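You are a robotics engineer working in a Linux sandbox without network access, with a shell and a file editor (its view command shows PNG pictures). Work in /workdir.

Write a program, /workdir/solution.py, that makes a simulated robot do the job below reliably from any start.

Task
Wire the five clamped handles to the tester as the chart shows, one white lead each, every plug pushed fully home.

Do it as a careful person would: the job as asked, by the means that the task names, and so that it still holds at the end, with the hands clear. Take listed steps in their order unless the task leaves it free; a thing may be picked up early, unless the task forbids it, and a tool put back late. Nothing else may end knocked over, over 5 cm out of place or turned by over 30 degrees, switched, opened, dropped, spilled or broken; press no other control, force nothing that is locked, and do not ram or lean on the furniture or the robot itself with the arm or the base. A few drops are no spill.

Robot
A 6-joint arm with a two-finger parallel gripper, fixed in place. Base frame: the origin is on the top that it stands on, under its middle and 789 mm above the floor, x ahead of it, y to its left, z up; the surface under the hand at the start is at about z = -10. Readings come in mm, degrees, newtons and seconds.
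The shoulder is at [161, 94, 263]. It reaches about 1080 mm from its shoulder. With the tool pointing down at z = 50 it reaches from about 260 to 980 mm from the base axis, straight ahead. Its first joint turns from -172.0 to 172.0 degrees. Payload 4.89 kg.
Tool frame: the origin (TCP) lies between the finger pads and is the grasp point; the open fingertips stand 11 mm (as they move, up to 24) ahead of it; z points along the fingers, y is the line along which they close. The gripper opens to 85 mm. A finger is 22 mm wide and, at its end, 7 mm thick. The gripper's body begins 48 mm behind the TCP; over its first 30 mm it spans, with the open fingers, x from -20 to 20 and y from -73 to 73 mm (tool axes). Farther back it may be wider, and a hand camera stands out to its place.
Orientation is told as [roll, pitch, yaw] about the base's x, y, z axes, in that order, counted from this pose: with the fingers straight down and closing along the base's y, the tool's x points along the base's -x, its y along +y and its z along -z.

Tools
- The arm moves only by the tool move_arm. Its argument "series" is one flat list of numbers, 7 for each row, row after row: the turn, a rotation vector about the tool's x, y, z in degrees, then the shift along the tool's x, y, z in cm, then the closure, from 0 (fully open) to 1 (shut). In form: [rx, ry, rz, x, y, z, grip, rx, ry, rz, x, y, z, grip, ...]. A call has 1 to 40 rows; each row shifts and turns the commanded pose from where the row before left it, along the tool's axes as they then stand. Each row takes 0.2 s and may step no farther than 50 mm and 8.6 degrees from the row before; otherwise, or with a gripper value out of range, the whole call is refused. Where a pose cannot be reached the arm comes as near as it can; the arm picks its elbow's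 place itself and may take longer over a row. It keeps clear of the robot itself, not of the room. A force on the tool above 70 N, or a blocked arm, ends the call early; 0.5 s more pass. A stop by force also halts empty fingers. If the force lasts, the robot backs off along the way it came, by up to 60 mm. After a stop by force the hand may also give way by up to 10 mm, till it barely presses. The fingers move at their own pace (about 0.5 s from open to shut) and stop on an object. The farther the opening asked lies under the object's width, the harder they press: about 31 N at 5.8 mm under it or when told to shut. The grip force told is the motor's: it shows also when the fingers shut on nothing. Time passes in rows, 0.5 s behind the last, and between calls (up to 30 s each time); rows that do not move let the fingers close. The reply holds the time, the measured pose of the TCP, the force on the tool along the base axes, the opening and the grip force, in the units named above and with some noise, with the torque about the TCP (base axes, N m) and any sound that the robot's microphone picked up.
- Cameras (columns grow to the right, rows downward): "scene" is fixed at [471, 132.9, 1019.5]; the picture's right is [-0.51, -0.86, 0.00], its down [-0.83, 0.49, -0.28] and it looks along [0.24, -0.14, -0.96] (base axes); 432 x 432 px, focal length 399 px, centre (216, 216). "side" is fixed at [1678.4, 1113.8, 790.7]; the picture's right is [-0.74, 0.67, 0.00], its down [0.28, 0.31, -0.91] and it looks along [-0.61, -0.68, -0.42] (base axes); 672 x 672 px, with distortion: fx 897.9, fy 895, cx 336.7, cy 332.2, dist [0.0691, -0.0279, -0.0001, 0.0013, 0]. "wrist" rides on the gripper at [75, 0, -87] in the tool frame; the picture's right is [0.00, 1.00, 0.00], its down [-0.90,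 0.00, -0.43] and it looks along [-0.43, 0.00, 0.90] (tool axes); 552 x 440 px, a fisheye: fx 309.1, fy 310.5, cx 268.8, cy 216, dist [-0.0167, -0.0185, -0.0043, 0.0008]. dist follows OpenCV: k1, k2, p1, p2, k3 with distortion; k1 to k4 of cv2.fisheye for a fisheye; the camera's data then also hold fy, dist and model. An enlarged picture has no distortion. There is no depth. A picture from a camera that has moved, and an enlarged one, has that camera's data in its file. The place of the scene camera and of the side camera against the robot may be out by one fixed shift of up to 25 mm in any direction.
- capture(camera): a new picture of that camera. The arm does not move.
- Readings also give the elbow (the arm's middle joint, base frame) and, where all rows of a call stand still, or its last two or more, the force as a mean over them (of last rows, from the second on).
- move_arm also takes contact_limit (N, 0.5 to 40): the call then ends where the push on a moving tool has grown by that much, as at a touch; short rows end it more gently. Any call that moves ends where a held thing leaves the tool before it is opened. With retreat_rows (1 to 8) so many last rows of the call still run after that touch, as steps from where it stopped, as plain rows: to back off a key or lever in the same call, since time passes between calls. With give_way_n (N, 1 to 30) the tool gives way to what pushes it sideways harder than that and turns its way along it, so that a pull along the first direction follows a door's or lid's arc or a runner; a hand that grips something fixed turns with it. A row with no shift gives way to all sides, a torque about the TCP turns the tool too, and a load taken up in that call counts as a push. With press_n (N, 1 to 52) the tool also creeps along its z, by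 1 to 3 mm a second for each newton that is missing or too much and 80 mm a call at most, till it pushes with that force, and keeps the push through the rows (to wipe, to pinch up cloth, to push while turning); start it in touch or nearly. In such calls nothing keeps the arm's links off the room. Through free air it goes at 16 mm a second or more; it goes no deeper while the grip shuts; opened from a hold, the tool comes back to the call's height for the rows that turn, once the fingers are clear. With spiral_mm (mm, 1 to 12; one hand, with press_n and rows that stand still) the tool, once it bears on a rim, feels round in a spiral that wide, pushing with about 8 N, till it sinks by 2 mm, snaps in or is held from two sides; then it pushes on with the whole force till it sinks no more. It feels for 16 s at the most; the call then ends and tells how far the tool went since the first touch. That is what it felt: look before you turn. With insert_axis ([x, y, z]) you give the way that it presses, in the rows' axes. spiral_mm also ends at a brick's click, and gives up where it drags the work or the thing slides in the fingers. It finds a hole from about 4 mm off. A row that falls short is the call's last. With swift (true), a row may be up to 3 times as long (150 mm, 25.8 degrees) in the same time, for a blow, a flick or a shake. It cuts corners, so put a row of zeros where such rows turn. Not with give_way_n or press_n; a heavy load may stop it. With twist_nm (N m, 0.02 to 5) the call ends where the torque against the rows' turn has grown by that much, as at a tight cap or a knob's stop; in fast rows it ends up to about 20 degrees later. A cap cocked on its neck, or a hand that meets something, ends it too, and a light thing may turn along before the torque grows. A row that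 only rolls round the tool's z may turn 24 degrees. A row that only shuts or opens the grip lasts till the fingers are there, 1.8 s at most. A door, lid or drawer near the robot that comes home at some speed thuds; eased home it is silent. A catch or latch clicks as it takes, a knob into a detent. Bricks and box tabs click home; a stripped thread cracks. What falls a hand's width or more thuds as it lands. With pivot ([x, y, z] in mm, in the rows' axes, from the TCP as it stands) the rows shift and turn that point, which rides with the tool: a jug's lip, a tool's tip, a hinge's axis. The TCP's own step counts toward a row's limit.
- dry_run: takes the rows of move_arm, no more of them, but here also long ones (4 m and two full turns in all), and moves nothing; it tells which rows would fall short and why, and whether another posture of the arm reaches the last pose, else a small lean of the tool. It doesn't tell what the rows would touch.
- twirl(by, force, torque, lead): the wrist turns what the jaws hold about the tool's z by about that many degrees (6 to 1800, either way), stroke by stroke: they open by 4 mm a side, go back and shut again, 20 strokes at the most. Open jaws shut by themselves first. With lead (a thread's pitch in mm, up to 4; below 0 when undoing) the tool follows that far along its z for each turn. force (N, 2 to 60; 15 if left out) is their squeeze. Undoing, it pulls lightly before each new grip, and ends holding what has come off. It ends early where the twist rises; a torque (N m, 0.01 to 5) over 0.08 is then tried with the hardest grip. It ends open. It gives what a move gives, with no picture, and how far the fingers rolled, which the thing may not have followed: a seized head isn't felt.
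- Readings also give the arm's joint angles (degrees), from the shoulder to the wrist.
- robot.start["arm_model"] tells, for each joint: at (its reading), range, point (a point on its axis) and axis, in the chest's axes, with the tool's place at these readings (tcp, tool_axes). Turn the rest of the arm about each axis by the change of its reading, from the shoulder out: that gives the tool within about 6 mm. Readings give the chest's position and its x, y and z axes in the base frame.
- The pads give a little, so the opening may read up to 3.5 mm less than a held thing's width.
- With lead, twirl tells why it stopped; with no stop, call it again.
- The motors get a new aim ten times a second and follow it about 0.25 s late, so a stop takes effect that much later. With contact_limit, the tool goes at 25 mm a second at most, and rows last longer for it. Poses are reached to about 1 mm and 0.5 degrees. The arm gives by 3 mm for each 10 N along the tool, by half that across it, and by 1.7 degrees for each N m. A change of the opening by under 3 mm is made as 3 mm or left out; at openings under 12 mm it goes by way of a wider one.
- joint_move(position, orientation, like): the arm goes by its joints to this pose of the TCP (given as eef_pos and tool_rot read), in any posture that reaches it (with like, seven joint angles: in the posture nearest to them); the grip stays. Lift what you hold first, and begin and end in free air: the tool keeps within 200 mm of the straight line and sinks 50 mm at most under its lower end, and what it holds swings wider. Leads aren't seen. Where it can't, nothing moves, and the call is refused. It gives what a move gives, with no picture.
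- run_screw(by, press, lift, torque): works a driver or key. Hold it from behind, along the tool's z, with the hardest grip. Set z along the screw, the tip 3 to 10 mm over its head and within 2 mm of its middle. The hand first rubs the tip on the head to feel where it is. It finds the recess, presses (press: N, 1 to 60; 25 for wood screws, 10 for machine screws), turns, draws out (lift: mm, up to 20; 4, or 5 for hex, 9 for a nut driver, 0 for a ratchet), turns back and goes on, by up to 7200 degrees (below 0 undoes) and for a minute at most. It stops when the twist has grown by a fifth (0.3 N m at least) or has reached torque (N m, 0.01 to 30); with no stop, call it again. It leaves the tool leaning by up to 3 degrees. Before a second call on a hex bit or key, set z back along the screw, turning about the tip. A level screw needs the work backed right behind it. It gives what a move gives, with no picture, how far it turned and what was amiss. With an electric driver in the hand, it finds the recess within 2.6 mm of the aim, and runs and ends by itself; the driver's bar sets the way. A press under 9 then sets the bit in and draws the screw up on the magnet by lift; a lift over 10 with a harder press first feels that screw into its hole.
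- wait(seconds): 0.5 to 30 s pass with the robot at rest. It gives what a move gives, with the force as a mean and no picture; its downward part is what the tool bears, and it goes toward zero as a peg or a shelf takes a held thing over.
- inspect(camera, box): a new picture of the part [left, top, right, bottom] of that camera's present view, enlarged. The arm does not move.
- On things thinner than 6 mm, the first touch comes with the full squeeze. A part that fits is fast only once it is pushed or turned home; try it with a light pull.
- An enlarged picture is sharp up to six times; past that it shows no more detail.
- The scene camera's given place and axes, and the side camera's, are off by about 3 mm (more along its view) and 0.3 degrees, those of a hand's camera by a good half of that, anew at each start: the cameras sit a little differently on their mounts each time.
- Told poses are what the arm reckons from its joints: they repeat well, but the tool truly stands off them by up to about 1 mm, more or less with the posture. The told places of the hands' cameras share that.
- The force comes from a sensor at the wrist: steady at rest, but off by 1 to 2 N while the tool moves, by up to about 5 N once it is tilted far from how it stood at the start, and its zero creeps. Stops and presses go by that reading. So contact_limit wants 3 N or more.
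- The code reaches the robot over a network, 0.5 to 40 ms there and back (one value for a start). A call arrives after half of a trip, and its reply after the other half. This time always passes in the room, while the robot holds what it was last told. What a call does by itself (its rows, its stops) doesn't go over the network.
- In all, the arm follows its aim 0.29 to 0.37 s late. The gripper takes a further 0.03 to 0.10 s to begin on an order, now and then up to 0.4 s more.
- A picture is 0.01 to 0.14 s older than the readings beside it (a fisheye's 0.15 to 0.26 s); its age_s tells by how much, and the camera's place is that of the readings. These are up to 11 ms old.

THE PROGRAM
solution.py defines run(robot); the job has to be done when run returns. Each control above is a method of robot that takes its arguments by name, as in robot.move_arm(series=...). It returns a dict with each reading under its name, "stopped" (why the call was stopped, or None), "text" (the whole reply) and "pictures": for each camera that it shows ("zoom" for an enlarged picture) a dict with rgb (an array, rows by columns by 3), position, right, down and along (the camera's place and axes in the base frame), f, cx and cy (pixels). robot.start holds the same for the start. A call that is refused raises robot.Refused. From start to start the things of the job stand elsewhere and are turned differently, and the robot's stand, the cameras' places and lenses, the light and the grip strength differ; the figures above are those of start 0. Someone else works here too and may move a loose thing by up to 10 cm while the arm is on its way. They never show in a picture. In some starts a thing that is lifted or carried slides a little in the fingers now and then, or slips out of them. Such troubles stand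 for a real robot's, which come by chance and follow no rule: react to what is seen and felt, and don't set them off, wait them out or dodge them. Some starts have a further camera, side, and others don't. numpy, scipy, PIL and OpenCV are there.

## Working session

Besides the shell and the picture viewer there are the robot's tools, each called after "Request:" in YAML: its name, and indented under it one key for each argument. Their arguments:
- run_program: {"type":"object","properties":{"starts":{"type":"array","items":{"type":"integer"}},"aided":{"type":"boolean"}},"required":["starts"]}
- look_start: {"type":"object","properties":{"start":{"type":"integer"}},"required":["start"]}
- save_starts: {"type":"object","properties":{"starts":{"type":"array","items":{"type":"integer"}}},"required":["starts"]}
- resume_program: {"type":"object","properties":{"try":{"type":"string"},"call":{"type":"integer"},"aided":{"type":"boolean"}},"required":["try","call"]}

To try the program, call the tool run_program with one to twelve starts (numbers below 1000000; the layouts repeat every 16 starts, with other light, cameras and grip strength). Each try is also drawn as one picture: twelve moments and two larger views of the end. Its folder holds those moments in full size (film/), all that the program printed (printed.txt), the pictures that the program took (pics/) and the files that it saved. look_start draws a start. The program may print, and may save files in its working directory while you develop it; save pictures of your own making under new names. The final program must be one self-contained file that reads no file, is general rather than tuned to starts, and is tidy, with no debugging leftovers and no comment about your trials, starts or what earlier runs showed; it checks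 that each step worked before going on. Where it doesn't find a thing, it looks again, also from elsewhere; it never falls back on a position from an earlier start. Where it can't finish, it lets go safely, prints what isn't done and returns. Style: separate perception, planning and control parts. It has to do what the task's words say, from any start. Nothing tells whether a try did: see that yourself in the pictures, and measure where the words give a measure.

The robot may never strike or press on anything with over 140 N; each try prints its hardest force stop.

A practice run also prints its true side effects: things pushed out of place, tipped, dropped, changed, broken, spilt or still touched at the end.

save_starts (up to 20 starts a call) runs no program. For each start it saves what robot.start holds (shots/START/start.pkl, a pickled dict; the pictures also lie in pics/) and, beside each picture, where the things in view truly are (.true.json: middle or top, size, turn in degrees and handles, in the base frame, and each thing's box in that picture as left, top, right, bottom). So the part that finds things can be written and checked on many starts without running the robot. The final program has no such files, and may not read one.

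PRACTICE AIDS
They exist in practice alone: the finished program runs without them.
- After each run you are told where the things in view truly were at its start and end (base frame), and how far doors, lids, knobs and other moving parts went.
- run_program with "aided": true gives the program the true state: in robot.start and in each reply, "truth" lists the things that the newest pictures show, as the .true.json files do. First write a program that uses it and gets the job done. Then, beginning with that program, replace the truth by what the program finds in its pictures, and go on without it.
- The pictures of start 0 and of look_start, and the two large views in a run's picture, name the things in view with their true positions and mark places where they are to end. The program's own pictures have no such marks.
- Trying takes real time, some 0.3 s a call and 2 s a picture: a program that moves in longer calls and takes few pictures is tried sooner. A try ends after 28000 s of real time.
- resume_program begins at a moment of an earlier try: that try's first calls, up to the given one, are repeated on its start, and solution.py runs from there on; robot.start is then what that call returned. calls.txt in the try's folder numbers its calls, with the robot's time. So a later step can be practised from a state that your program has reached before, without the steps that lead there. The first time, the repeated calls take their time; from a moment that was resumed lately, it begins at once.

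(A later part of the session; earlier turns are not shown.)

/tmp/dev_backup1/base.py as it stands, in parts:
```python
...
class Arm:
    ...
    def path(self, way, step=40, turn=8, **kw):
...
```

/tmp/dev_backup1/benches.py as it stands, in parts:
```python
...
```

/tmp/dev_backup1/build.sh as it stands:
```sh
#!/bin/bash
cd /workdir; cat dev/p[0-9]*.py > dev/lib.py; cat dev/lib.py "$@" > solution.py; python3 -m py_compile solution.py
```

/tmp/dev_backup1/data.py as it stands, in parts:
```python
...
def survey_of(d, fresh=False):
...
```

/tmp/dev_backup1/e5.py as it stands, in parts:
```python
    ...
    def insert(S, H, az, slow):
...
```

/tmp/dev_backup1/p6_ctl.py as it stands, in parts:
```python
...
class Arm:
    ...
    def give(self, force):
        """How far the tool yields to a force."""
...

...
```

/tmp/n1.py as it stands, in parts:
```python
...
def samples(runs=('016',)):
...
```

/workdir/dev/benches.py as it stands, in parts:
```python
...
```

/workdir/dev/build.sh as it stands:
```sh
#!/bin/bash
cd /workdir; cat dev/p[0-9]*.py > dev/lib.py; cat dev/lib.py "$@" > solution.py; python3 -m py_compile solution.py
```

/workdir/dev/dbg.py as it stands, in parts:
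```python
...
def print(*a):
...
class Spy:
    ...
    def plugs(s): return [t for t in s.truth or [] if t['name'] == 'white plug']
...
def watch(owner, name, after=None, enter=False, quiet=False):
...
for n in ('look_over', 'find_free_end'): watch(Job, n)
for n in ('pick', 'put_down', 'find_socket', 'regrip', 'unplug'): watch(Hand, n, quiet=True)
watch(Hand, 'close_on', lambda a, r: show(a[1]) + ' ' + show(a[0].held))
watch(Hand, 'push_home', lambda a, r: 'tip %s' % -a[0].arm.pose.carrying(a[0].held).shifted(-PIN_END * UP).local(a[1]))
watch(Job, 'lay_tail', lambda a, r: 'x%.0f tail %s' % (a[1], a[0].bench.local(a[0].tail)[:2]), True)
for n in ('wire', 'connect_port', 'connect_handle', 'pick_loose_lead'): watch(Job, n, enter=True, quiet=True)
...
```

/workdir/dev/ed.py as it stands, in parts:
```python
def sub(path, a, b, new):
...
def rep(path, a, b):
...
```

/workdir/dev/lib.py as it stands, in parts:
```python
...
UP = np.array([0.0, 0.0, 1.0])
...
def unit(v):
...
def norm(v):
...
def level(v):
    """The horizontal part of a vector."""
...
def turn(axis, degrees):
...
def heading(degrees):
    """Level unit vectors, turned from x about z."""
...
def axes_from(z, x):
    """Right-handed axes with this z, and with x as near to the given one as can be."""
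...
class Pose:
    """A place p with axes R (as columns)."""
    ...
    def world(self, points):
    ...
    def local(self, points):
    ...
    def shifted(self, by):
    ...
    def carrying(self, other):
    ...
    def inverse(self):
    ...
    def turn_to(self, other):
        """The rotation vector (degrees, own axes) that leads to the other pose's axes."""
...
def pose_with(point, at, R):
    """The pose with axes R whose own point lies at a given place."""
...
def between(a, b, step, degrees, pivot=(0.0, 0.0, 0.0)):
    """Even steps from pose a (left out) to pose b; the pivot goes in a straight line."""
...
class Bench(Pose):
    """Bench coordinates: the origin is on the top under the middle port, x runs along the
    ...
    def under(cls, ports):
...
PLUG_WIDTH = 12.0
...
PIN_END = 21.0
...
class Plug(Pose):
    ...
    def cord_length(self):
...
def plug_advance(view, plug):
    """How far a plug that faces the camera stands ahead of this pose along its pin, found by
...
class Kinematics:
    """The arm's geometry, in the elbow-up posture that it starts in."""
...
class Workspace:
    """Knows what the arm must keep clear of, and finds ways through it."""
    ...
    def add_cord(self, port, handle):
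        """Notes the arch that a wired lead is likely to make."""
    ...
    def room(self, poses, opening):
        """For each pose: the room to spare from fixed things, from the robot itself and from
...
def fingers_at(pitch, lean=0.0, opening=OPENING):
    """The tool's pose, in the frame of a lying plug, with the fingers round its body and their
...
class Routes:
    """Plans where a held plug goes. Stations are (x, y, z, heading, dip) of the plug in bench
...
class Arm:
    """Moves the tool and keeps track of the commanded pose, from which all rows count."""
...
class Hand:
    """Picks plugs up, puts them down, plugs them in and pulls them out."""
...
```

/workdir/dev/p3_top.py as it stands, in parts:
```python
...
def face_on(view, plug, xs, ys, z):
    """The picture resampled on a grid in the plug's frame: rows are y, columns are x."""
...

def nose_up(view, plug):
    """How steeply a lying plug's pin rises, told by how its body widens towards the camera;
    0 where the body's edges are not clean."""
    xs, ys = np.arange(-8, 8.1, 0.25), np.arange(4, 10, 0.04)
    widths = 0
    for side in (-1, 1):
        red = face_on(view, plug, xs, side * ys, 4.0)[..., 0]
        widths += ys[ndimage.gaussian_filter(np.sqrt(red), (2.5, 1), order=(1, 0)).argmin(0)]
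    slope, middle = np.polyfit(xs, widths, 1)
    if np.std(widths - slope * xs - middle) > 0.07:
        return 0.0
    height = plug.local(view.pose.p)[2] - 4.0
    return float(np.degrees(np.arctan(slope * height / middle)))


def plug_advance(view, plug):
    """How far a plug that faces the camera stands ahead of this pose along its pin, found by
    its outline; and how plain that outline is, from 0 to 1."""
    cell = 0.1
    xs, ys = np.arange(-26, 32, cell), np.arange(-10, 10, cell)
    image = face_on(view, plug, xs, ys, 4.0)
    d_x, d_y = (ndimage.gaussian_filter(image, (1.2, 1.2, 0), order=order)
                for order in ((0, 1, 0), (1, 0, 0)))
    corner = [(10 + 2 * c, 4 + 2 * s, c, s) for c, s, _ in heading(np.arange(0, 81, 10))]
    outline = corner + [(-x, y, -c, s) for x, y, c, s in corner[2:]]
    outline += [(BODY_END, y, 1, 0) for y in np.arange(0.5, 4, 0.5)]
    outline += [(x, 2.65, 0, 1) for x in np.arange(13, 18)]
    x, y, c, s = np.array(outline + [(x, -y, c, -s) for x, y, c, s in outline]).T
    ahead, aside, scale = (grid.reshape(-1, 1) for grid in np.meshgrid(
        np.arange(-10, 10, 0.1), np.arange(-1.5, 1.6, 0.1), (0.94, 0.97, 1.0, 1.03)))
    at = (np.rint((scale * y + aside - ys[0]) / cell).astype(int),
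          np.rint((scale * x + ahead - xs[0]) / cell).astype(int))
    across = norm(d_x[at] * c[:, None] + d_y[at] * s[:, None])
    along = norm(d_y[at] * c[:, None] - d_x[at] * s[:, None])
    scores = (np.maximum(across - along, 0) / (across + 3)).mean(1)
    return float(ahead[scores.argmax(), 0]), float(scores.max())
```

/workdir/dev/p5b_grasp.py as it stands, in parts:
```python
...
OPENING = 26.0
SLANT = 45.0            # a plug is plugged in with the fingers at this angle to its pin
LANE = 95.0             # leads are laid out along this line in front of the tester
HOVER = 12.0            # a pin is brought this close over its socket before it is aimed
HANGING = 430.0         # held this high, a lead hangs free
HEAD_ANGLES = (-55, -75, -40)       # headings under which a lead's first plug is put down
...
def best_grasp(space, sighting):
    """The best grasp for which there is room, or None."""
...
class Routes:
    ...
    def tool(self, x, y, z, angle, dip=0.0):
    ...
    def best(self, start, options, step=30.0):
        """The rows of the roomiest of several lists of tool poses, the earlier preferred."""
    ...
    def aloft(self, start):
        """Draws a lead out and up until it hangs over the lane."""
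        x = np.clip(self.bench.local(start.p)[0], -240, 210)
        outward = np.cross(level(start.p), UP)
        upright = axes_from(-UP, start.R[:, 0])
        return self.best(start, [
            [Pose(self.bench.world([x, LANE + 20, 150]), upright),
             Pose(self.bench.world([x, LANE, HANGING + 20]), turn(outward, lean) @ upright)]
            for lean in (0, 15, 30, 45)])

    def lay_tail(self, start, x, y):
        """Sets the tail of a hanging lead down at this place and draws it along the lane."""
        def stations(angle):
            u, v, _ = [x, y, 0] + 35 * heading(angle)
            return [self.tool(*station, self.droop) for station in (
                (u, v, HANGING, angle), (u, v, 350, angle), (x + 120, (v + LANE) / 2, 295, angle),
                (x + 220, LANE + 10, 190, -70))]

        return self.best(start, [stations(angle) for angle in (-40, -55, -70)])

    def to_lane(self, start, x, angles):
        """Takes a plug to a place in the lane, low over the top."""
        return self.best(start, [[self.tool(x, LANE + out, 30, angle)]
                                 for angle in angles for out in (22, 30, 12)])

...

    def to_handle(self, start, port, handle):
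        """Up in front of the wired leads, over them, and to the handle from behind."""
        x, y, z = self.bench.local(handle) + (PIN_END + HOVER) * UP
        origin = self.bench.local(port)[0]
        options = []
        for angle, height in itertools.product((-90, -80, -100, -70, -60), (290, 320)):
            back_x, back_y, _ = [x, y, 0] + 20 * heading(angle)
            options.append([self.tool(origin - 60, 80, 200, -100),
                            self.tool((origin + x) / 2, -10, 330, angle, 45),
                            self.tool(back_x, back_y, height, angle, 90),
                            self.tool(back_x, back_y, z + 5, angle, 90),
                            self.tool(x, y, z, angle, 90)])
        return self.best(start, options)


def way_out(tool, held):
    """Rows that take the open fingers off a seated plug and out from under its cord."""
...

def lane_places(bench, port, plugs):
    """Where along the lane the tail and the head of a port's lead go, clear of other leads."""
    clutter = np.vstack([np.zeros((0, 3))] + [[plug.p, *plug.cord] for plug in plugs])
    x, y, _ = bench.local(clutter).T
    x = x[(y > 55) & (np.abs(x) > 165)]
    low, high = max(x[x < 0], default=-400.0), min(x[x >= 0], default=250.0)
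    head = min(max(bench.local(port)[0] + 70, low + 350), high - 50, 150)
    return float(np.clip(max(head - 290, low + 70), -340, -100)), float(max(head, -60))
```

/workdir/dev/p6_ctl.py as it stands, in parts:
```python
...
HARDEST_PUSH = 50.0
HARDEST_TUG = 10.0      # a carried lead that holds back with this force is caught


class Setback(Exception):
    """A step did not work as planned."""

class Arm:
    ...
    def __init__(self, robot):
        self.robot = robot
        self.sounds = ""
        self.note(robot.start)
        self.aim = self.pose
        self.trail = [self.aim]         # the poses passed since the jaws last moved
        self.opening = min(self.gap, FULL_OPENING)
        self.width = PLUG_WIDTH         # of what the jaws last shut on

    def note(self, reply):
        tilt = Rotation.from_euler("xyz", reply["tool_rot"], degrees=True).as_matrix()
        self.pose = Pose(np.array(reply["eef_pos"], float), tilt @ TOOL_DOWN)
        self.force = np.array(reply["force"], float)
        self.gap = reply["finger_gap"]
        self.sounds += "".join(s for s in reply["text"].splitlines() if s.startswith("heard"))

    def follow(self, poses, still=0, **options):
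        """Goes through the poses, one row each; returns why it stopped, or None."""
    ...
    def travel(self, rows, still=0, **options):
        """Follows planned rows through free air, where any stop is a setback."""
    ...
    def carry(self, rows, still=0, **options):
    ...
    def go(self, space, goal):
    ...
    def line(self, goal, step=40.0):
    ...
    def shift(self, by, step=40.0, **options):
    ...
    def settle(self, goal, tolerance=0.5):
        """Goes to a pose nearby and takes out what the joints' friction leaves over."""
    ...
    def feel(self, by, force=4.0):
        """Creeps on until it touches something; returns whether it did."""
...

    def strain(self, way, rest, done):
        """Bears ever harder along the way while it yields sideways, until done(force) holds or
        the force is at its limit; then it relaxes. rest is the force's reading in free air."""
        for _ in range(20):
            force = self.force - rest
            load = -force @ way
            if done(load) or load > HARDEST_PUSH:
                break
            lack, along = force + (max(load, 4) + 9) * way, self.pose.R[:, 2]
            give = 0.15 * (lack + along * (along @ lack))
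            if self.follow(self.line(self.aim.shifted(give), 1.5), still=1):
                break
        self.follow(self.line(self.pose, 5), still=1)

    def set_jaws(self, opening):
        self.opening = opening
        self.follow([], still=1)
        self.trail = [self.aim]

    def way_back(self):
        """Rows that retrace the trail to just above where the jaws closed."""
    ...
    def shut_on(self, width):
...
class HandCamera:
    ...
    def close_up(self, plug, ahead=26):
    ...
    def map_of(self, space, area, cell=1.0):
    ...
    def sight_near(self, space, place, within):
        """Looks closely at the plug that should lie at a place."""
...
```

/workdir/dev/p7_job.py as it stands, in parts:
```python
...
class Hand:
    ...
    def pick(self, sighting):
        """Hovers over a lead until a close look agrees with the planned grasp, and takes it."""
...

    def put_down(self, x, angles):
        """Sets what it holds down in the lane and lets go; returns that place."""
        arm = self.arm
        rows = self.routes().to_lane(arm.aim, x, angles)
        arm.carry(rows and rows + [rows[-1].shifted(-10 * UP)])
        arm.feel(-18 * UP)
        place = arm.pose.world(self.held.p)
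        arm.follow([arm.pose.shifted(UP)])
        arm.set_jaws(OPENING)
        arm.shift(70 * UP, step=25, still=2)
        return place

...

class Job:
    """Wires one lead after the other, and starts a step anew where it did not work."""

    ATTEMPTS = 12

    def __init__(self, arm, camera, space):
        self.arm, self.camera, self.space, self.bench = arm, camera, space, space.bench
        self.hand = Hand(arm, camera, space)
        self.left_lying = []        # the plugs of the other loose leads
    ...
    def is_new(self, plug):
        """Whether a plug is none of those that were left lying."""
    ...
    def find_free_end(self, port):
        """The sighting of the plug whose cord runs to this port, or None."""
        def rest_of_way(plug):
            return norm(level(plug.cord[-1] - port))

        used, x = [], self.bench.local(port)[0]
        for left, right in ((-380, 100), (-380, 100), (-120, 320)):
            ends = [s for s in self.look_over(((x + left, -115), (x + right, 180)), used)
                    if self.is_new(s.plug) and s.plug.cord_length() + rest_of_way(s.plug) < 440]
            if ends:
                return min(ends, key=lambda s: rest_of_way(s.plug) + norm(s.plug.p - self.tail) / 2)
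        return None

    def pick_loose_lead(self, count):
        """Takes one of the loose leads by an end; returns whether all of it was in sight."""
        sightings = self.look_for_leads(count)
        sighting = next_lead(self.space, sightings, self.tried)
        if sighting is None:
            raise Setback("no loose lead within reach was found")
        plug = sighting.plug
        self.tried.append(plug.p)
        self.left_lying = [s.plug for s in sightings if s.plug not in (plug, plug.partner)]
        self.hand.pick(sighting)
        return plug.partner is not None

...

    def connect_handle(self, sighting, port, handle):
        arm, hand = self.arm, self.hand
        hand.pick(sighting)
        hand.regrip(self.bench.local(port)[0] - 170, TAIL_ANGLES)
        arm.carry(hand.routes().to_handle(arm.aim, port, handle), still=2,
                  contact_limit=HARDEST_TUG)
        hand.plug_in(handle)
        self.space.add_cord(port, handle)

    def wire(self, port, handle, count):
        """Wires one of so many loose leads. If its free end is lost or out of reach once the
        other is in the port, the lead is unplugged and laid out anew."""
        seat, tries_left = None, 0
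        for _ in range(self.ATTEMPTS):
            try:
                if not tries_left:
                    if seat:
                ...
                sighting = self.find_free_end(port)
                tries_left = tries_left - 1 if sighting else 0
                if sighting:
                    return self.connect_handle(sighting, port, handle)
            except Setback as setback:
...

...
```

View /workdir/v/a.png

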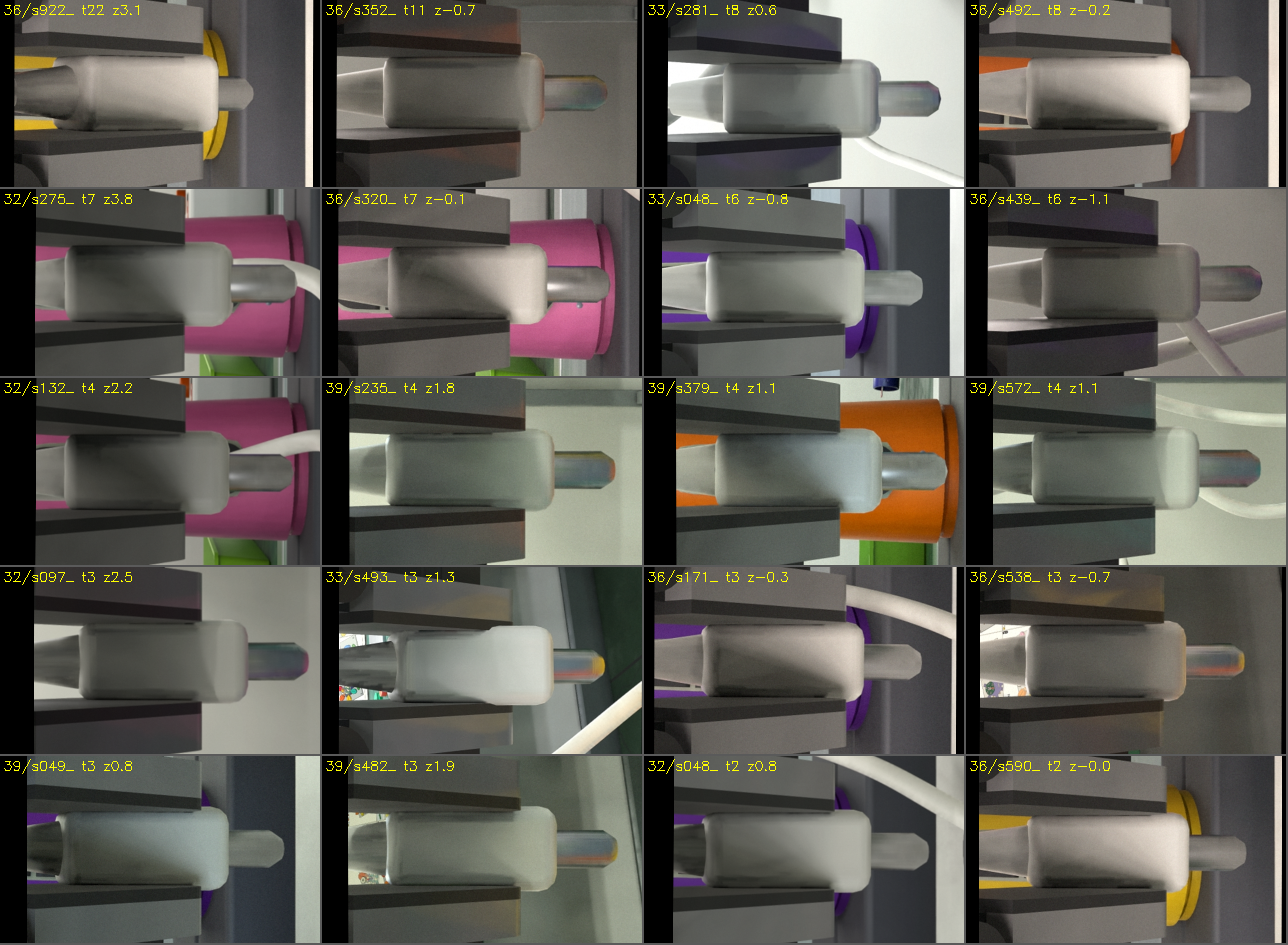

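```bash
cd /workdir && rm -rf /tmp/dev_backup2 && cp -r dev /tmp/dev_backup2 && cd dev && cat ed.py && cat e11.py | head -70; grep -h "heard" ../runs/016_*/log.txt | sed 's/.*heard/heard/' | sed 's/[0-9.]\+/N/g' | cut -c1-80 | sort | uniq -c
```

```text
def sub(path, a, b, new):
    path = '/workdir/dev/' + path
    s = open(path).read(); i = s.index(a); j = s.index(b, i) if b else len(s)
    open(path, 'w').write(s[:i] + new + s[j:])
def rep(path, a, b):
    path = '/workdir/dev/' + path
    s = open(path).read(); assert s.count(a) == 1, (a, s.count(a)); open(path, 'w').write(s.replace(a, b))


np.set_printoptions(precision=2, suppress=True, linewidth=200)
SOCKET = np.array([787.22, 64.13, 39.65])
def run(robot):
    class R:
        start = robot.start
        def move_arm(s, **k):
            s.last = robot.move_arm(**k); return s.last
    r = R(); arm = Arm(r); arm.opening = 0
    a = np.radians(44.8)
    held = Pose(np.array([-4.3, 0, 24.5]), axes_from([np.cos(a), 0, -np.sin(a)], [np.sin(a), 0, np.cos(a)]))
    held = held.shifted(held.R @ [1.4, 0, 0.9])
    plug = arm.pose.carrying(held); outward = unit(level(plug.R[:, 2])); print(plug.R[:, 0], outward)
    tip = held.world([PIN_END, 0, 0])
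    good = Pose(SOCKET + (PIN_END + 3) * UP, axes_from(outward, -UP)).carrying(held.inverse())
    F = np.column_stack([outward, good.R[:, 1], UP])

    def tell(tag):
        extra = [l for l in r.last['text'].split('\n') if l.split(':')[0] not in ('t', 'eef_pos', 'tool_rot', 'force', 'moment', 'finger_gap', 'grip_force', 'joint angles', 'elbow', 'mean force', 'stops so far', 'hardest press of base, trunk or arm so far', 'chest position', 'chest axes', "joints allow a turn about the tool's z of")]
        print(' ', tag, 't%.1f' % r.last['t'], 'tip', (arm.pose.world(tip) - SOCKET) @ F, 'F', arm.force @ F, 'turn', good.turn_to(arm.pose), extra)


    def truth(): print('   true', [(t['centre'], t.get('tilt')) for t in robot.capture(camera='wrist')['truth'] if t['name'] == 'white plug' and t['centre'][2] > 30])
    for tilt in (TILT,):
        over = pose_with(tip, good.world(tip) + F @ [0, -1.2, 0], good.R @ turn([0, 1, 0], tilt))
        arm.settle(over); rest = arm.force
        arm.feel(-12 * UP)
        arm.follow([], still=2, press_n=9, spiral_mm=6, insert_axis=(-UP @ arm.aim.R).tolist())
        arm.strain(-UP, rest, lambda f: f > 26); tell('half'); truth()
        arm.set_jaws(20); truth()
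        goal = pose_with(np.array([11, 0, 23.5]), SOCKET + F @ [0, -1.2, 31], good.R)
        arm.settle(goal); rest = arm.force; arm.set_jaws(0); print('gap', arm.gap); truth()
        def done(f): print('  %.1f' % (arm.pose.world([11, 0, 23.5]) - SOCKET)[2], arm.force @ F, arm.gap, arm.sounds); return 'snap' in arm.sounds or (arm.pose.world([11, 0, 23.5]) - SOCKET)[2] < 18
        arm.strain(-UP, rest, done); truth()
        robot.inspect(camera='wrist', box=[210, 170, 330, 300])
    arm.set_jaws(26); truth()
TILT = 14
     13 heard: pop
     38 heard: snap
      6 heard: snap stopped in row N: it sank and bears again, or is held from two sides
      1 heard: thud
      1 heard: thud, thud
```

```bash
cd /workdir/dev && python3 - <<'E'
from ed import *
# ---------------- Arm
rep('p6_ctl.py', '''        self.sounds = ""
''', '''        self.seated = 0                 # how many plugs are home, by their snaps and pops
''')
rep('p6_ctl.py', '''        self.sounds += "".join(s for s in reply["text"].splitlines() if s.startswith("heard"))
''', '''        sounds = "".join(line for line in reply["text"].splitlines() if line.startswith("heard"))
        self.seated += sounds.count("snap") - sounds.count("pop")
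''')
sub('p6_ctl.py', '    def strain(', '    def set_jaws', '''    def give(self, force):
        """How far the arm yields to a force."""
        along = self.pose.R[:, 2]
        return 0.15 * (force + along * (along @ force))

    def probe(self, axis, rest):
        """Feels for a hole along an axis of the tool; rest is the force's reading in free air."""
        if not self.follow([], still=2, press_n=9, spiral_mm=6, insert_axis=axis.tolist()):
            self.aim = self.pose.shifted(-self.give(self.force - rest))

    def bear(self, aim, way, rest, limit):
        """Takes one step from this aim towards bearing along the way with the limit, and with no
        force sideways. Returns the load."""
        force = self.force - rest
        wanted = min(max(-force @ way, 6) + 11, limit)
        self.follow(between(self.aim, aim.shifted(self.give(force + wanted * way)), 2, 2), still=1)
        return (rest - self.force) @ way

    def relax(self):
        self.follow(self.line(self.pose, 5), still=1)

''')
# ---------------- Hand
sub('p7_job.py', '    def put_down(', 'class Job', '''    def put_down(self, x, y, angles):
        """Sets what it holds down in the lane and lets go; returns that place."""
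        arm = self.arm
        rows = self.routes().to_lane(arm.aim, x, y, angles)
        arm.carry(rows and rows + [rows[-1].shifted(-10 * UP)])
        arm.feel(-18 * UP)
        place = arm.pose.world(self.held.p)
        arm.follow([arm.pose.shifted(UP)])
        arm.set_jaws(OPENING)
        arm.shift(70 * UP, step=25, still=2)
        return place

    def regrip(self, x, angles):
        """Puts the plug down in the lane and takes it anew until it is in the slanted grasp."""
        for attempt in range(4):
            if not self.slanted:
                place = self.put_down(x - 15 * attempt, LANE + 7, np.roll(angles, -attempt))
                self.pick(self.camera.sight_near(self.space, place, 55))
        if not self.slanted:
            raise Setback("the plug does not stay as it is laid")

    def let_go(self):
        """Takes what it holds back to the top, and lifts the fingers clear."""
        arm, bench = self.arm, self.space.bench
        if arm.opening == 0 and arm.gap > 1.5:
            arm.follow(arm.way_back())
            x, _, height = bench.local(arm.pose.p)
            if height > 70:
                outwards = arm.pose.carrying(self.held).R[:, 0] @ bench.R[:, 1] > 0
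                with contextlib.suppress(Setback):
                    self.put_down(min(x + 90, 140), LANE - 5,
                                  (25, 40, -55) if outwards else HEAD_ANGLES)
        arm.set_jaws(OPENING)
        arm.follow(arm.line(arm.aim.shifted(15 * UP - 25 * arm.aim.R[:, 2]), 15))

    def plug_in(self, socket):
        """Plugs in the held plug, which hovers over the socket, and backs away from it. Returns
        the tool's pose round the seated plug and the plug's pose in the tool."""
        arm, seated = self.arm, self.arm.seated
        plug = arm.pose.carrying(self.held)
        ahead, plainness = plug_advance(self.camera.close_up(plug), plug)
        if plainness > 0.45:
            if not -3.5 < ahead < 8:
                raise Setback("the plug has slid in the fingers")
            self.held = self.held.shifted(ahead * self.held.R[:, 0])
        rest, upright = self.find_socket(socket, seated)
        self.push_home(socket, rest, upright, seated)
        if arm.seated <= seated:
            self.pull_out(rest)
            raise Setback("the plug did not snap home")
        seat = arm.pose, self.held
        arm.set_jaws(OPENING)
        arm.follow(way_out(*seat))
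        return seat

    def pin_from(self, socket):
        """The way from the socket's mouth to the tip of the held plug's pin."""
        return self.arm.pose.carrying(self.held).world([PIN_END, 0, 0]) - socket

    def find_socket(self, socket, seated):
        """Feels the pin's tip into the socket. Returns the force's reading in free air and the
        tool's axes that hold the pin upright."""
        arm = self.arm
        outward = unit(level(arm.pose.carrying(self.held).R[:, 2]))
        for miss in (0, -5, 5):
            over = Pose(socket + miss * outward + (PIN_END + 5) * UP, axes_from(outward, -UP))
            arm.settle(over.carrying(self.held.inverse()))
            hover, rest = arm.aim, arm.force
            if arm.feel(-13 * UP):
                touch = max(self.pin_from(socket)[2], -0.5)
                arm.probe(self.held.R[:, 0], rest)
                tip = self.pin_from(socket)
                if arm.seated > seated or -12 < tip[2] < touch - 1.7 and norm(level(tip)) < 7.5:
                    return rest, hover.R
            arm.shift(UP * (hover.p - arm.aim.p)[2], step=5)
        raise Setback("the pin did not find the socket")

    def push_home(self, socket, rest, upright, seated):
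        """Pushes the plug in until it has snapped and sinks no more; rocks it where it jams."""
        arm, pivot = self.arm, self.held.world([PIN_END - 3, 0, 0])
        side = 1 if arm.pose.carrying(self.held).local(socket)[2] > 0 else -1
        for limit, rock in PUSHES:
            if arm.seated <= seated:
                axes = upright @ turn(self.held.R[:, 1], side * rock)
            aim = pose_with(pivot, arm.aim.world(pivot), axes @ arm.pose.R.T @ arm.aim.R)
            height = self.pin_from(socket)[2]
            load = arm.bear(aim, -UP, rest, limit)
            sunk = height - self.pin_from(socket)[2]
            if arm.seated > seated and load > 18 and sunk < 0.3 or height - sunk < -14:
                break
        arm.relax()

    def pull_out(self, rest):
        arm, height = self.arm, self.arm.pose.p[2]
        for _ in range(20):
            if arm.bear(arm.aim, UP, rest, HARDEST_PUSH) < 8 and arm.pose.p[2] > height + 9:
                break
        arm.relax()
        arm.shift(HOVER * UP, step=6)

    def unplug(self, tool, held):
        """Takes a seated plug as it was let go, and pulls it out."""
        arm, seated = self.arm, self.arm.seated
        rows = way_out(tool, held)
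        arm.go(self.space, rows[-1])
        arm.travel(rows[::-1] + [tool], still=2, contact_limit=HARDEST_TUG)
        rest = arm.force
        arm.shut_on(PLUG_WIDTH)
        self.held, self.slanted = held, True
        self.pull_out(rest)
        arm.trail = [arm.aim]
        if arm.seated == seated:
            arm.set_jaws(OPENING)
            raise Setback("the plug did not come out")


''')
rep('p6_ctl.py', '''HARDEST_TUG = 10.0      # a carried lead that holds back with this force is caught
''', '''HARDEST_TUG = 10.0      # a carried lead that holds back with this force is caught
# The steps of plugging in: the force, and the angle by which the plug is rocked.
PUSHES = [(32, 0)] * 11 + [(force, rock) for force in (32, 41, HARDEST_PUSH)
                           for rock in (0, 0, 3, 6, 9, 5, 0, -3, -6, -9, -5, 0)]
''')
# ---------------- Routes
rep('p5b_grasp.py', 'LANE = 95.0 ', 'LANE = 110.0')
rep('p5b_grasp.py', '[x, LANE + 20, 150]', '[x, LANE + 5, 150]')
rep('p5b_grasp.py', '[x, LANE, HANGING + 20]', '[x, LANE - 15, HANGING + 20]')
sub('p5b_grasp.py', '    def lay_tail(', '    def to_handle', '''    def lay_tail(self, start, x, y, side):
        """Sets the tail of a hanging lead down at this place and draws it along the lane, with
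        the pin towards the front edge (side 1) or the tester (side -1). The plug is turned that
        way while the lead still hangs, so that the cord is not twisted."""
        def stations(angle):
            u, v, _ = [x, y, 0] + 55 * heading(angle)
            end = LANE + 10 + 15 * side
            return [self.tool(*station, self.droop) for station in (
                (u, v, HANGING, angle), (u, v, 350, angle), (x + 130, (v + end) / 2, 295, angle),
                (x + 230, end, 190, 70 * side))]

        return self.best(start, [stations(side * angle) for angle in (40, 55, 70)])

    def to_lane(self, start, x, y, angles):
        """Takes a plug to a place in the lane, low over the top."""
        return self.best(start, [[self.tool(x, y + out, 30, angle)]
                                 for angle in angles for out in (0, 8, -10)])

    def to_port(self, start, port):
        """Comes to the port along the row, so that the cord trails clear of it."""
        x, y, z = self.bench.local(port) + (PIN_END + HOVER) * UP
        return self.best(start, [
            [self.tool(x - 45, 70, 190, angle, self.droop), self.tool(x - 45, 5, 140, angle, 80),
             self.tool(x - 30, y, z + 5, angle, 90), self.tool(x, y, z, angle, 90)]
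            for angle in (80, 90, 70, 100)])

''')
# ---------------- Job
sub('p7_job.py', '    def lay_tail(', '    def connect_handle', '''    def lay_out(self, x, side, free=True):
        """Lifts the held lead, with care unless it is known to be free, and lays its tail in the
        lane, again and again until it is seen there."""
        arm, routes = self.arm, self.hand.routes()
        arm.carry(routes.aloft(arm.aim), **({} if free else {"contact_limit": HARDEST_TUG}))
        aims = [LANE, LANE - 40, LANE + 30, LANE - 20, LANE + 15]
        area = ((x - 90, 0), (x + 160, 180))
        for _ in range(5):
            aim = aims.pop(0)
            arm.carry(routes.lay_tail(arm.aim, x, aim, side), still=3)
            arm.trail = [arm.aim]
            tails = [plug.p for plug in self.camera.map_of(self.space, area).plugs()
                     if self.is_new(plug)]
            if tails:
                self.tail = min(tails, key=lambda tail: norm(self.bench.local(tail) - [x, aim, 0]))
                miss = self.bench.local(self.tail)[1] - LANE
                if -30 < miss < 40:
                    return
                aims.insert(0, np.clip(aim - miss, 55, 155))
        raise Setback("the lead's tail would not lie in the lane")

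    def connect_port(self, port, free):
        """Lays the held lead along the lane and plugs its head into the port."""
        arm, hand = self.arm, self.hand
        tail, head = lane_places(self.bench, port, self.left_lying)
        if not hand.slanted:
            self.lay_out(tail, -1, free)
            hand.regrip(head, HEAD_ANGLES)
            free = True
        self.lay_out(max(tail, self.bench.local(port)[0] - 210), 1, free)
        arm.carry(hand.routes().to_port(arm.aim, port), still=2)
        return hand.plug_in(port)

''')
rep('p7_job.py', '''                    if self.is_new(s.plug) and s.plug.cord_length() + rest_of_way(s.plug) < 440]
''', '''                    if self.is_new(s.plug) and s.plug.cord_length() + rest_of_way(s.plug) < 440]
''')
rep('p7_job.py', '''                tries_left = tries_left - 1 if sighting else 0
                if sighting:
''', '''                if not sighting or not best_grasp(self.space, sighting):
                    tries_left = 0
                else:
                    tries_left -= 1
''')
rep('p7_job.py', '''        self.left_lying = [s.plug for s in sightings if s.plug not in (plug, plug.partner)]
''', '''        self.left_lying = other_leads(plug, [s.plug for s in sightings]) if count > 1 else []
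''')
rep('p5b_grasp.py', '''def lane_places(''', '''def other_leads(plug, plugs):
    """The plugs that do not belong to this one's lead, as far as that can be told."""
    others = [other for other in plugs if other not in (plug, plug.partner)]
    ends = [other for other in others if not other.partner and other.cord_length()
            + norm(other.cord[-1] - plug.cord[-1]) + plug.cord_length() < 440]
    return [other for other in others if plug.partner or ends != [other]]


def lane_places(''')
# ---------------- harness
rep('dbg.py', "watch(Job, 'lay_tail', lambda a, r: 'x%.0f tail %s' % (a[1], a[0].bench.local(a[0].tail)[:2]), True)",
 "watch(Job, 'lay_out', lambda a, r: 'x%.0f side %d tail %s' % (a[1], a[2], a[0].bench.local(a[0].tail)[:2]), True)")
rep('dbg.py', "watch(Hand, 'push_home', lambda a, r: 'tip %s' % -a[0].arm.pose.carrying(a[0].held).shifted(-PIN_END * UP).local(a[1]))",
 "watch(Hand, 'push_home', lambda a, r: 'seated %d tip %s' % (a[0].arm.seated, -a[0].arm.pose.carrying(a[0].held).shifted(-PIN_END * UP).local(a[1])))")
rep('dbg.py', "for n in ('pick', 'put_down', 'find_socket', 'regrip', 'unplug')", "for n in ('pick', 'put_down', 'find_socket', 'regrip', 'unplug', 'let_go')")
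E
cd /workdir; dev/build.sh dev/dbg.py; cat /tmp/t6.py
```

```text
import sys; sys.path.insert(0,'/workdir/dev')
from data import *
def held_of(g):
    held, flat = g.tool.inverse().carrying(g.thing), np.array([1.0, 0.0, 1.0])
    return Pose(held.p * flat, axes_from(held.R[:, 2] * flat, held.R[:, 0] * flat))
for k in map(int, sys.argv[1:]):
    d=f'/workdir/runs/009_start{k}'; S=survey_of(d); B=Bench.under(S.ports); W=Workspace(Kinematics(load(k-16)),B); out=[]; al=[]
    t=time.time()
    for tag,area in (('far', FAR_HALF), ('near', NEAR_HALF)):
        p=pickle.load(open(glob.glob(d+f'/s*_{tag}.pkl')[0],'rb'))
        M=TopMap([View(p,S.correction)],B,area,1.0,B.fixtures()+hand_screens(tool_of(p),26)); P=Sighting.all_on(M); al+=P
        for q in P:
            g=best_grasp(W,q)
            if not g: out.append('NONE%s'%(B.local(q.plug.p)[:2].round())); continue
            R=Routes(W,held_of(g)); a=R.aloft(g.tool.shifted(25*UP)); o=[a]
            for x,h,port in ((-340,-50,4),(-100,150,0)):
                b=a and R.lay_tail(a[-1],x,95); c=b and (R.to_port(b[-1],S.ports[port]) if g.slanted else R.to_lane(b[-1],h,HEAD_ANGLES)); o+=[b,c]
            out.append(('S' if g.slanted else 'w%d'%g.width)+':%.0f'%g.cost+('' if all(o) else ''.join('y' if r else '-' for r in o)))
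    t1=time.time(); n=next_lead(W,al,[])
    print(k,' '.join(out),'->',desc(B,n.plug),round(t1-t,1),round(time.time()-t1,1))
```

```bash
cd /workdir && cat > /tmp/t13.py <<'E'
import sys; sys.path.insert(0,'/workdir/dev')
from data import *
class Free(Sighting):
    def in_the_way(s,*a): return False, False
def held_of(g):
    held, flat = g.tool.inverse().carrying(g.thing), np.array([1.0, 0.0, 1.0])
    return Pose(held.p * flat, axes_from(held.R[:, 2] * flat, held.R[:, 0] * flat))
def hd(B,R,q,ax=0): v=q.carrying(R.held).R[:,ax]@B.R; return np.degrees(np.arctan2(v[1],v[0]))
for k in map(int, sys.argv[1:]):
    d=f'/workdir/runs/009_start{k}'; S=survey_of(d); B=Bench.under(S.ports); W=Workspace(Kinematics(load(k-16)),B); out=[]
    H=S.handles[[1,3,0,4,2]]
    for port,handle in zip(S.ports,H):
        u=B.local(port)[0]; o=''
        tail,head=lane_places(B,port,[])
        for pitch in (30,45,55):
            q=B.carrying(Pose(np.array([head,117,6.]),turn(UP,-55))); tool=q.carrying(fingers_at(pitch))
            R=Routes(W,tool.inverse().carrying(q))
            a=R.aloft(tool.shifted(25*UP)); b=a and R.lay_tail(a[-1],max(tail,u-210),LANE,1); c=b and R.to_port(b[-1],port)
            e=b and R.to_lane(b[-1],min(u+110,140),LANE-5,(25,40,-55))
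            o+='%s/%s/%s '%('%.0f'%min(hd(B,R,x)%360 for x in b) if b else '-' if a else 'A', '%.0f(%.0f)'%(hd(B,R,c[-1],2),W.room(c,12)[1].min()) if c else '-', '%.0f'%hd(B,R,e[-1]) if e else '-')
        W.add_cord(port,handle); out.append(o)
    print(k,'| '.join(out))
E
python3 /tmp/t13.py 16 18 19 20 21 22 23 25 26 27
```

```text
16 40/80(500)/-55 40/80(500)/-55 40/80(500)/-55 | 40/80(40)/-55 40/80(39)/-55 40/80(33)/-55 | 40/80(40)/-55 40/80(37)/-55 40/80(31)/-55 | 40/80(40)/25 40/80(41)/-55 40/80(43)/-55 | 40/80(40)/25 40/80(39)/-55 40/80(33)/-55 
18 40/80(500)/-55 40/80(500)/-55 40/80(500)/-55 | 40/80(41)/-55 40/80(40)/-55 40/80(33)/-55 | 40/80(41)/-55 40/80(38)/-55 40/80(31)/-55 | 40/80(41)/-55 40/80(42)/-55 40/80(43)/-55 | 40/80(41)/-55 40/80(40)/-55 40/80(33)/-55 
19 40/80(500)/-55 40/80(500)/-55 40/80(500)/-55 | 40/80(41)/-55 40/80(40)/-55 40/80(33)/-55 | 40/80(41)/-55 40/80(38)/-55 40/80(31)/-55 | 40/80(41)/25 40/80(42)/-55 40/80(43)/-55 | 40/80(41)/25 40/80(40)/25 40/80(33)/-55 
20 40/80(500)/-55 40/80(500)/-55 40/80(500)/-55 | 40/80(41)/-55 40/80(40)/-55 40/80(33)/-55 | 40/80(41)/-55 40/80(38)/-55 40/80(31)/-55 | 40/80(41)/25 40/80(42)/-55 40/80(43)/-55 | 40/80(41)/25 40/80(40)/25 40/80(33)/-55 
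21 40/80(500)/-55 40/80(500)/-55 40/80(500)/-55 | 40/80(41)/-55 40/80(40)/-55 40/80(33)/-55 | 40/80(41)/-55 40/80(38)/-55 40/80(31)/-55 | 40/80(41)/25 40/80(42)/-55 40/80(43)/-55 | 40/80(41)/25 40/80(40)/-55 40/80(33)/-55 
22 40/80(500)/-55 40/80(500)/-55 40/80(500)/-55 | 40/80(40)/-55 40/80(39)/-55 40/80(33)/-55 | 40/80(40)/-55 40/80(37)/-55 40/80(31)/-55 | 40/80(40)/25 40/80(41)/-55 40/80(43)/-55 | 40/80(40)/25 40/80(39)/-55 40/80(33)/-55 
23 40/80(500)/-55 40/80(500)/-55 40/80(500)/-55 | 40/80(40)/-55 40/80(40)/-55 40/80(33)/-55 | 40/80(40)/-55 40/80(38)/-55 40/80(31)/-55 | 40/80(40)/-55 40/80(41)/-55 40/80(43)/-55 | 40/80(40)/25 40/80(40)/-55 40/80(33)/-55 
25 40/80(500)/-55 40/80(500)/-55 40/80(500)/-55 | 40/80(40)/-55 40/80(39)/-55 40/80(33)/-55 | 40/80(40)/-55 40/80(37)/-55 40/80(31)/-55 | 40/80(40)/-55 40/80(41)/-55 40/80(43)/-55 | 40/80(40)/-55 40/80(39)/-55 40/80(33)/-55 
26 40/80(500)/-55 40/80(500)/-55 40/80(500)/-55 | 40/80(40)/-55 40/80(40)/-55 40/80(33)/-55 | 40/80(40)/-55 40/80(38)/-55 40/80(31)/-55 | 40/80(40)/25 40/80(42)/-55 40/80(43)/-55 | 40/80(40)/25 40/80(40)/-55 40/80(33)/-55 
27 40/80(500)/-55 40/80(500)/-55 40/80(500)/-55 | 40/80(40)/-55 40/80(40)/-55 40/80(33)/-55 | 40/80(40)/-55 40/80(38)/-55 40/80(31)/-55 | 40/80(40)/25 40/80(41)/-55 40/80(43)/-55 | 40/80(40)/25 40/80(40)/25 40/80(33)/-55 
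```

```bash
cd /workdir/dev && python3 - <<'E'
from ed import *
sub('p7_job.py', '''            if height > 70:
                outwards''', '''        arm.set_jaws(OPENING)
        arm.follow(arm.line(arm.aim.shifted(15''', '''            if height > 70:
                with contextlib.suppress(Setback):
                    arm.go(self.space, Pose(bench.world([min(x + 50, 140), LANE, 65]),
                                            axes_from(-UP, arm.aim.R[:, 0])))
                    arm.feel(-38 * UP)
''')
rep('p7_job.py', 'def put_down(self, x, y, angles)', 'def put_down(self, x, angles)')
rep('p7_job.py', 'to_lane(arm.aim, x, y, angles)', 'to_lane(arm.aim, x, angles)')
rep('p7_job.py', 'x - 15 * attempt, LANE + 7,', 'x - 15 * attempt,')
rep('p5b_grasp.py', 'def to_lane(self, start, x, y, angles)', 'def to_lane(self, start, x, angles)')
rep('p5b_grasp.py', '''self.tool(x, y + out, 30, angle)]
                                 for angle in angles for out in (0, 8, -10)])''', '''self.tool(x, LANE + out, 30, angle)]
                                 for angle in angles for out in (7, 15, -3)])''')
sub('p3_top.py', 'def nose_up', 'def plug_advance', '''def nose_up(view, plug):
    """How steeply a lying plug's pin rises, told by how its body widens towards the camera along
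    the longest stretch where its edges are clean; 0 if there is none."""
    xs, ys = np.arange(-8, 8.1, 0.25), np.arange(4, 10, 0.04)
    widths = 0
    for side in (-1, 1):
        red = face_on(view, plug, xs, side * ys, 4.0)[..., 0]
        widths += ys[ndimage.gaussian_filter(np.sqrt(red), (2.5, 1), order=(1, 0)).argmin(0)]
    height = plug.local(view.pose.p)[2] - 4.0
    for first, last in ((-8, 8), (-8, 5), (-5, 8), (-8, 2), (-5, 5), (-2, 8)):
        part = (first <= xs) & (xs <= last)
        slope, middle = np.polyfit(xs[part], widths[part], 1)
        if np.std((widths - slope * xs)[part]) < 0.004 * (last - first):
            return float(np.degrees(np.arctan(slope * height / middle)))
    return 0.0


''')
E
cd /workdir; dev/build.sh dev/dbg.py; cat > /tmp/n4.py <<'E'
import sys; sys.path.insert(0,'/tmp')
from n1 import *
for name,v,plug,t,res,pic,B in samples(sys.argv[1:]):
    tl=t['tilt']-90; e=nose_up(v,plug)
    if abs(e-tl)>3: print(name,'%.1f (was %.1f) true %d'%(e,res,tl),'cam',plug.local(v.pose.p).round())
E
python3 /tmp/n4.py 016
```

```text
016/32/s225_pick -9.2 (was -9.2) true -13 cam [149.  -3.  95.]
016/32/s235_pick -9.8 (was -9.8) true -13 cam [148.  -2.  95.]
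016/32/s245_pick -9.5 (was -9.5) true -13 cam [147.  -3.  95.]
016/32/s255_pick -6.4 (was 0.0) true -13 cam [161.  -1.  96.]
016/33/s020_pick 4.6 (was 8.0) true 0 cam [124.  -8.  93.]
016/33/s073_pick 3.2 (was 0.0) true 0 cam [ 79. -25. 141.]
016/33/s145_regrip -4.3 (was -4.3) true -10 cam [ 80.  -2. 181.]
016/33/s185_pick -16.5 (was -16.5) true -21 cam [ 80.   5. 138.]
016/33/s481_pick -25.8 (was -25.8) true -36 cam [ 80.  23. 139.]
016/33/s484_pick -32.3 (was -32.3) true -36 cam [ 27.   3. 162.]
016/33/s533_regrip 2.1 (was 2.1) true -3 cam [105.   5. 168.]
016/36/s020_pick 3.2 (was 3.2) true 0 cam [ 44. -16. 158.]
016/36/s1124_pick 0.0 (was 0.0) true 14 cam [ 99.  25. 138.]
016/36/s1161_pick 0.0 (was 0.0) true -26 cam [-33. -91. 119.]
016/36/s344_pick -13.7 (was -13.7) true -9 cam [-28. -18. 166.]
016/36/s397_regrip 12.0 (was 0.0) true 9 cam [ 78. -37. 165.]
016/36/s461_pick 7.1 (was 7.1) true 0 cam [100.  11. 119.]
016/36/s478_regrip 0.0 (was 0.0) true 11 cam [ 99. -69. 150.]
016/36/s481_pick 14.6 (was 0.0) true 11 cam [ 79.   9. 137.]
016/36/s530_pick -3.2 (was -3.2) true 0 cam [-28.  -1. 165.]
016/36/s560_pick 3.8 (was 0.0) true 0 cam [ 83.  14. 138.]
016/36/s906_pick -35.3 (was 0.0) true -32 cam [-28.  15. 166.]
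016/39/s038_regrip -3.6 (was -3.6) true -7 cam [ 77.   3. 182.]
```

```bash
cd /workdir/dev && python3 - <<'E'
from ed import *
rep('p3_top.py', '''    height = plug.local(view.pose.p)[2] - 4.0
    for first''', '''    ahead, _, height = plug.local(view.pose.p) - 4.0 * UP
    for first''')
rep('p3_top.py', 'np.arctan(slope * height / middle)', 'np.arctan2(slope * height, middle + slope * ahead)')
E
cat > e12.py <<'E'


np.set_printoptions(precision=1, suppress=True, linewidth=200)
SOCKET = np.array([787.22, 64.13, 39.65])
def run(robot):
    arm = Arm(robot); arm.opening = 0
    a = np.radians(44.8)
    held = Pose(np.array([-4.3, 0, 24.5]), axes_from([np.cos(a), 0, -np.sin(a)], [np.sin(a), 0, np.cos(a)]))
    held = held.shifted(held.R @ [1.4, 0, 0.9])
    hand = Hand(arm, None, None); hand.held = Pose(held.p, held.R @ turn([0, 1, 0], TILT))
    def truth(): print('true', [(t['centre'], t.get('tilt')) for t in robot.capture(camera='wrist')['truth'] if t['name'] == 'white plug' and t['centre'][2] > 30])
    rest, upright = hand.find_socket(SOCKET, 0); truth(); out = []
    print('tip', -arm.pose.carrying(hand.held).shifted(-PIN_END * UP).local(SOCKET))
    bear = arm.bear
    def spy(*a):
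        load = bear(*a); out.append('%.1f/%.0f/%.0f%s' % (-hand.pin_from(SOCKET)[2], load, Pose(0, upright).turn_to(arm.pose) @ hand.held.R[:, 1], '*' * arm.seated)); return load
    arm.bear = spy
    hand.push_home(SOCKET, rest, upright, 0); print(' '.join(out)); truth()
    arm.set_jaws(26); truth()
TILT = 11
E
cd /workdir; dev/build.sh dev/e12.py;  python3 /tmp/n4.py 016 | wc -l
```

```text
14
```

Request:
resume_program:
  try: "011_start39"
  call: 45
  aided: true

```text
start 39: the program ran to its end; ended at 144 s after 34 calls; force stops 0; side effects: none; picture: runs/020_start39/film.png
truly, at the start (base frame, mm): white lead middle [1062.0, -9.0, -6.0]; white plug middle [1061.0, 95.0, -3.0], turned -155.0 degrees; white plug middle [1041.0, 83.0, -4.0], turned -165.0 degrees; white lead middle [970.0, 78.0, -7.0]; white plug middle [1031.0, 176.0, -4.0], turned 168.0 degrees; white plug middle [981.0, 178.0, -4.0], turned 156.0 degrees; white lead middle [942.0, 104.0, -4.0]; white plug middle [888.0, 200.0, -4.0], turned -127.0 degrees; white plug middle [835.0, 147.0, -4.0], turned -127.0 degrees; white lead middle [373.0, -9.0, -7.0]; white plug middle [450.0, 68.0, -4.0], turned 145.0 degrees; white plug middle [417.0, 90.0, -4.0], turned 146.0 degrees; white lead middle [443.0, 91.0, -1.0]; white plug middle [399.0, 195.0, -4.0], turned 167.0 degrees; white plug middle [382.0, 140.0, -4.0], turned -109.0 degrees
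truly, at the end (base frame, mm): white lead middle [1062.0, -9.0, -6.0]; white plug middle [1061.0, 95.0, -3.0], turned -155.0 degrees; white plug middle [1041.0, 83.0, -4.0], turned -165.0 degrees; white lead middle [970.0, 78.0, -7.0]; white plug middle [1031.0, 176.0, -4.0], turned 168.0 degrees; white plug middle [981.0, 178.0, -4.0], turned 156.0 degrees; white lead middle [942.0, 104.0, -4.0]; white plug middle [888.0, 200.0, -4.0], turned -127.0 degrees; white plug middle [835.0, 147.0, -4.0], turned -127.0 degrees; white lead middle [373.0, -9.0, -7.0]; white plug middle [450.0, 68.0, -4.0], turned 145.0 degrees; white plug middle [417.0, 90.0, -4.0], turned 146.0 degrees; white lead middle [758.0, 127.0, 22.0]; white plug middle [786.0, 63.0, 52.0], turned -88.0 degrees; white plug middle [606.0, 165.0, -4.0], turned 61.0 degrees
true [([785.0, 60.0, 58.0], 12)]
tip [ 2.1  2.2 -2.6]
1.9/13/1 2.0/20/0 2.0/24/0 2.2/27/0 3.3/26/-0 3.3/29/0 3.3/32/0 3.3/32/0 3.3/31/0 3.4/31/-0 3.5/31/0 3.5/31/-0 3.5/31/-0 4.0/33/3 4.0/31/6 3.9/32/9 4.6/29/5 5.3/28/-0 5.4/30/-3 5.7/32/-6 5.8/28/-9 6.4/29/-5 6.8/30/0 9.1/30/0* 9.7/35/-0* 9.9/39/-0*
true [([786.0, 63.0, 52.0], 0)]
true [([786.0, 63.0, 52.0], 0)]
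```

```bash
cd /workdir; sed -i 's/^TILT = 11/TILT = -14/' dev/e12.py; dev/build.sh dev/e12.py
```

```text
(no output)
```

Request:
resume_program:
  try: "011_start39"
  call: 45
  aided: true

```text
start 39: the program ran to its end; ended at 146 s after 36 calls; force stops 0; side effects: none; picture: runs/021_start39/film.png
truly, at the start (base frame, mm): white lead middle [1062.0, -9.0, -6.0]; white plug middle [1061.0, 95.0, -3.0], turned -155.0 degrees; white plug middle [1041.0, 83.0, -4.0], turned -165.0 degrees; white lead middle [970.0, 78.0, -7.0]; white plug middle [1031.0, 176.0, -4.0], turned 168.0 degrees; white plug middle [981.0, 178.0, -4.0], turned 156.0 degrees; white lead middle [942.0, 104.0, -4.0]; white plug middle [888.0, 200.0, -4.0], turned -127.0 degrees; white plug middle [835.0, 147.0, -4.0], turned -127.0 degrees; white lead middle [373.0, -9.0, -7.0]; white plug middle [450.0, 68.0, -4.0], turned 145.0 degrees; white plug middle [417.0, 90.0, -4.0], turned 146.0 degrees; white lead middle [443.0, 91.0, -1.0]; white plug middle [399.0, 195.0, -4.0], turned 167.0 degrees; white plug middle [382.0, 140.0, -4.0], turned -109.0 degrees
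truly, at the end (base frame, mm): white lead middle [1062.0, -9.0, -6.0]; white plug middle [1061.0, 95.0, -3.0], turned -155.0 degrees; white plug middle [1041.0, 83.0, -4.0], turned -165.0 degrees; white lead middle [970.0, 78.0, -7.0]; white plug middle [1031.0, 176.0, -4.0], turned 168.0 degrees; white plug middle [981.0, 178.0, -4.0], turned 156.0 degrees; white lead middle [942.0, 104.0, -4.0]; white plug middle [888.0, 200.0, -4.0], turned -127.0 degrees; white plug middle [835.0, 147.0, -4.0], turned -127.0 degrees; white lead middle [373.0, -9.0, -7.0]; white plug middle [450.0, 68.0, -4.0], turned 145.0 degrees; white plug middle [417.0, 90.0, -4.0], turned 146.0 degrees; white lead middle [755.0, 131.0, 24.0]; white plug middle [786.0, 63.0, 53.0], turned -88.0 degrees; white plug middle [601.0, 169.0, -4.0], turned 62.0 degrees
true [([785.0, 68.0, 58.0], 14)]
tip [2.8 1.7 4.8]
2.9/12/0 2.9/17/0 2.9/19/0 3.7/22/0 3.8/27/0 3.9/29/0 3.9/30/0 3.9/30/0 4.1/30/-0 4.1/30/0 4.2/31/-0 4.3/29/0 4.2/33/0 4.4/30/-3 5.1/30/-6 5.0/29/-9 5.5/32/-5 6.0/32/-0 6.5/34/3 6.6/32/6 6.8/32/9 7.0/32/6 8.9/25/-0 9.0/31/-0 9.0/36/0 9.2/36/-2*
true [([786.0, 63.0, 53.0], 2)]
true [([786.0, 63.0, 53.0], 2)]
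```

```bash
cd /workdir/dev && python3 - <<'E'
from ed import *
sub('p7_job.py', '    def push_home(', '    def pull_out', '''    def push_home(self, socket, rest, upright, seated):
        """Pushes the plug in, rocking it where it jams, until it snaps; then a little harder."""
        arm, pivot = self.arm, self.held.world([PIN_END - 3, 0, 0])
        side = 1 if arm.pose.carrying(self.held).local(socket)[2] > 0 else -1

        def push(force, rock):
            axes = upright @ turn(self.held.R[:, 1], side * rock) @ arm.pose.R.T @ arm.aim.R
            return arm.bear(pose_with(pivot, arm.aim.world(pivot), axes), -UP, rest, force)

        def slid():
            return self.pin_from(socket)[2] < -14

        load, rock, steps = 0, 0, list(PUSHES)
        while steps and arm.seated <= seated and not slid():
            force, rock = steps.pop(0)
            load = push(force, rock)
        for sway in (0, 2, -2, 0):
            if not slid():
                push(np.clip(load + 10, 24, HARDEST_PUSH), rock + sway)
        arm.relax()

''')
E
cd /workdir; dev/build.sh dev/dbg.py
```

```text
(no output)
```

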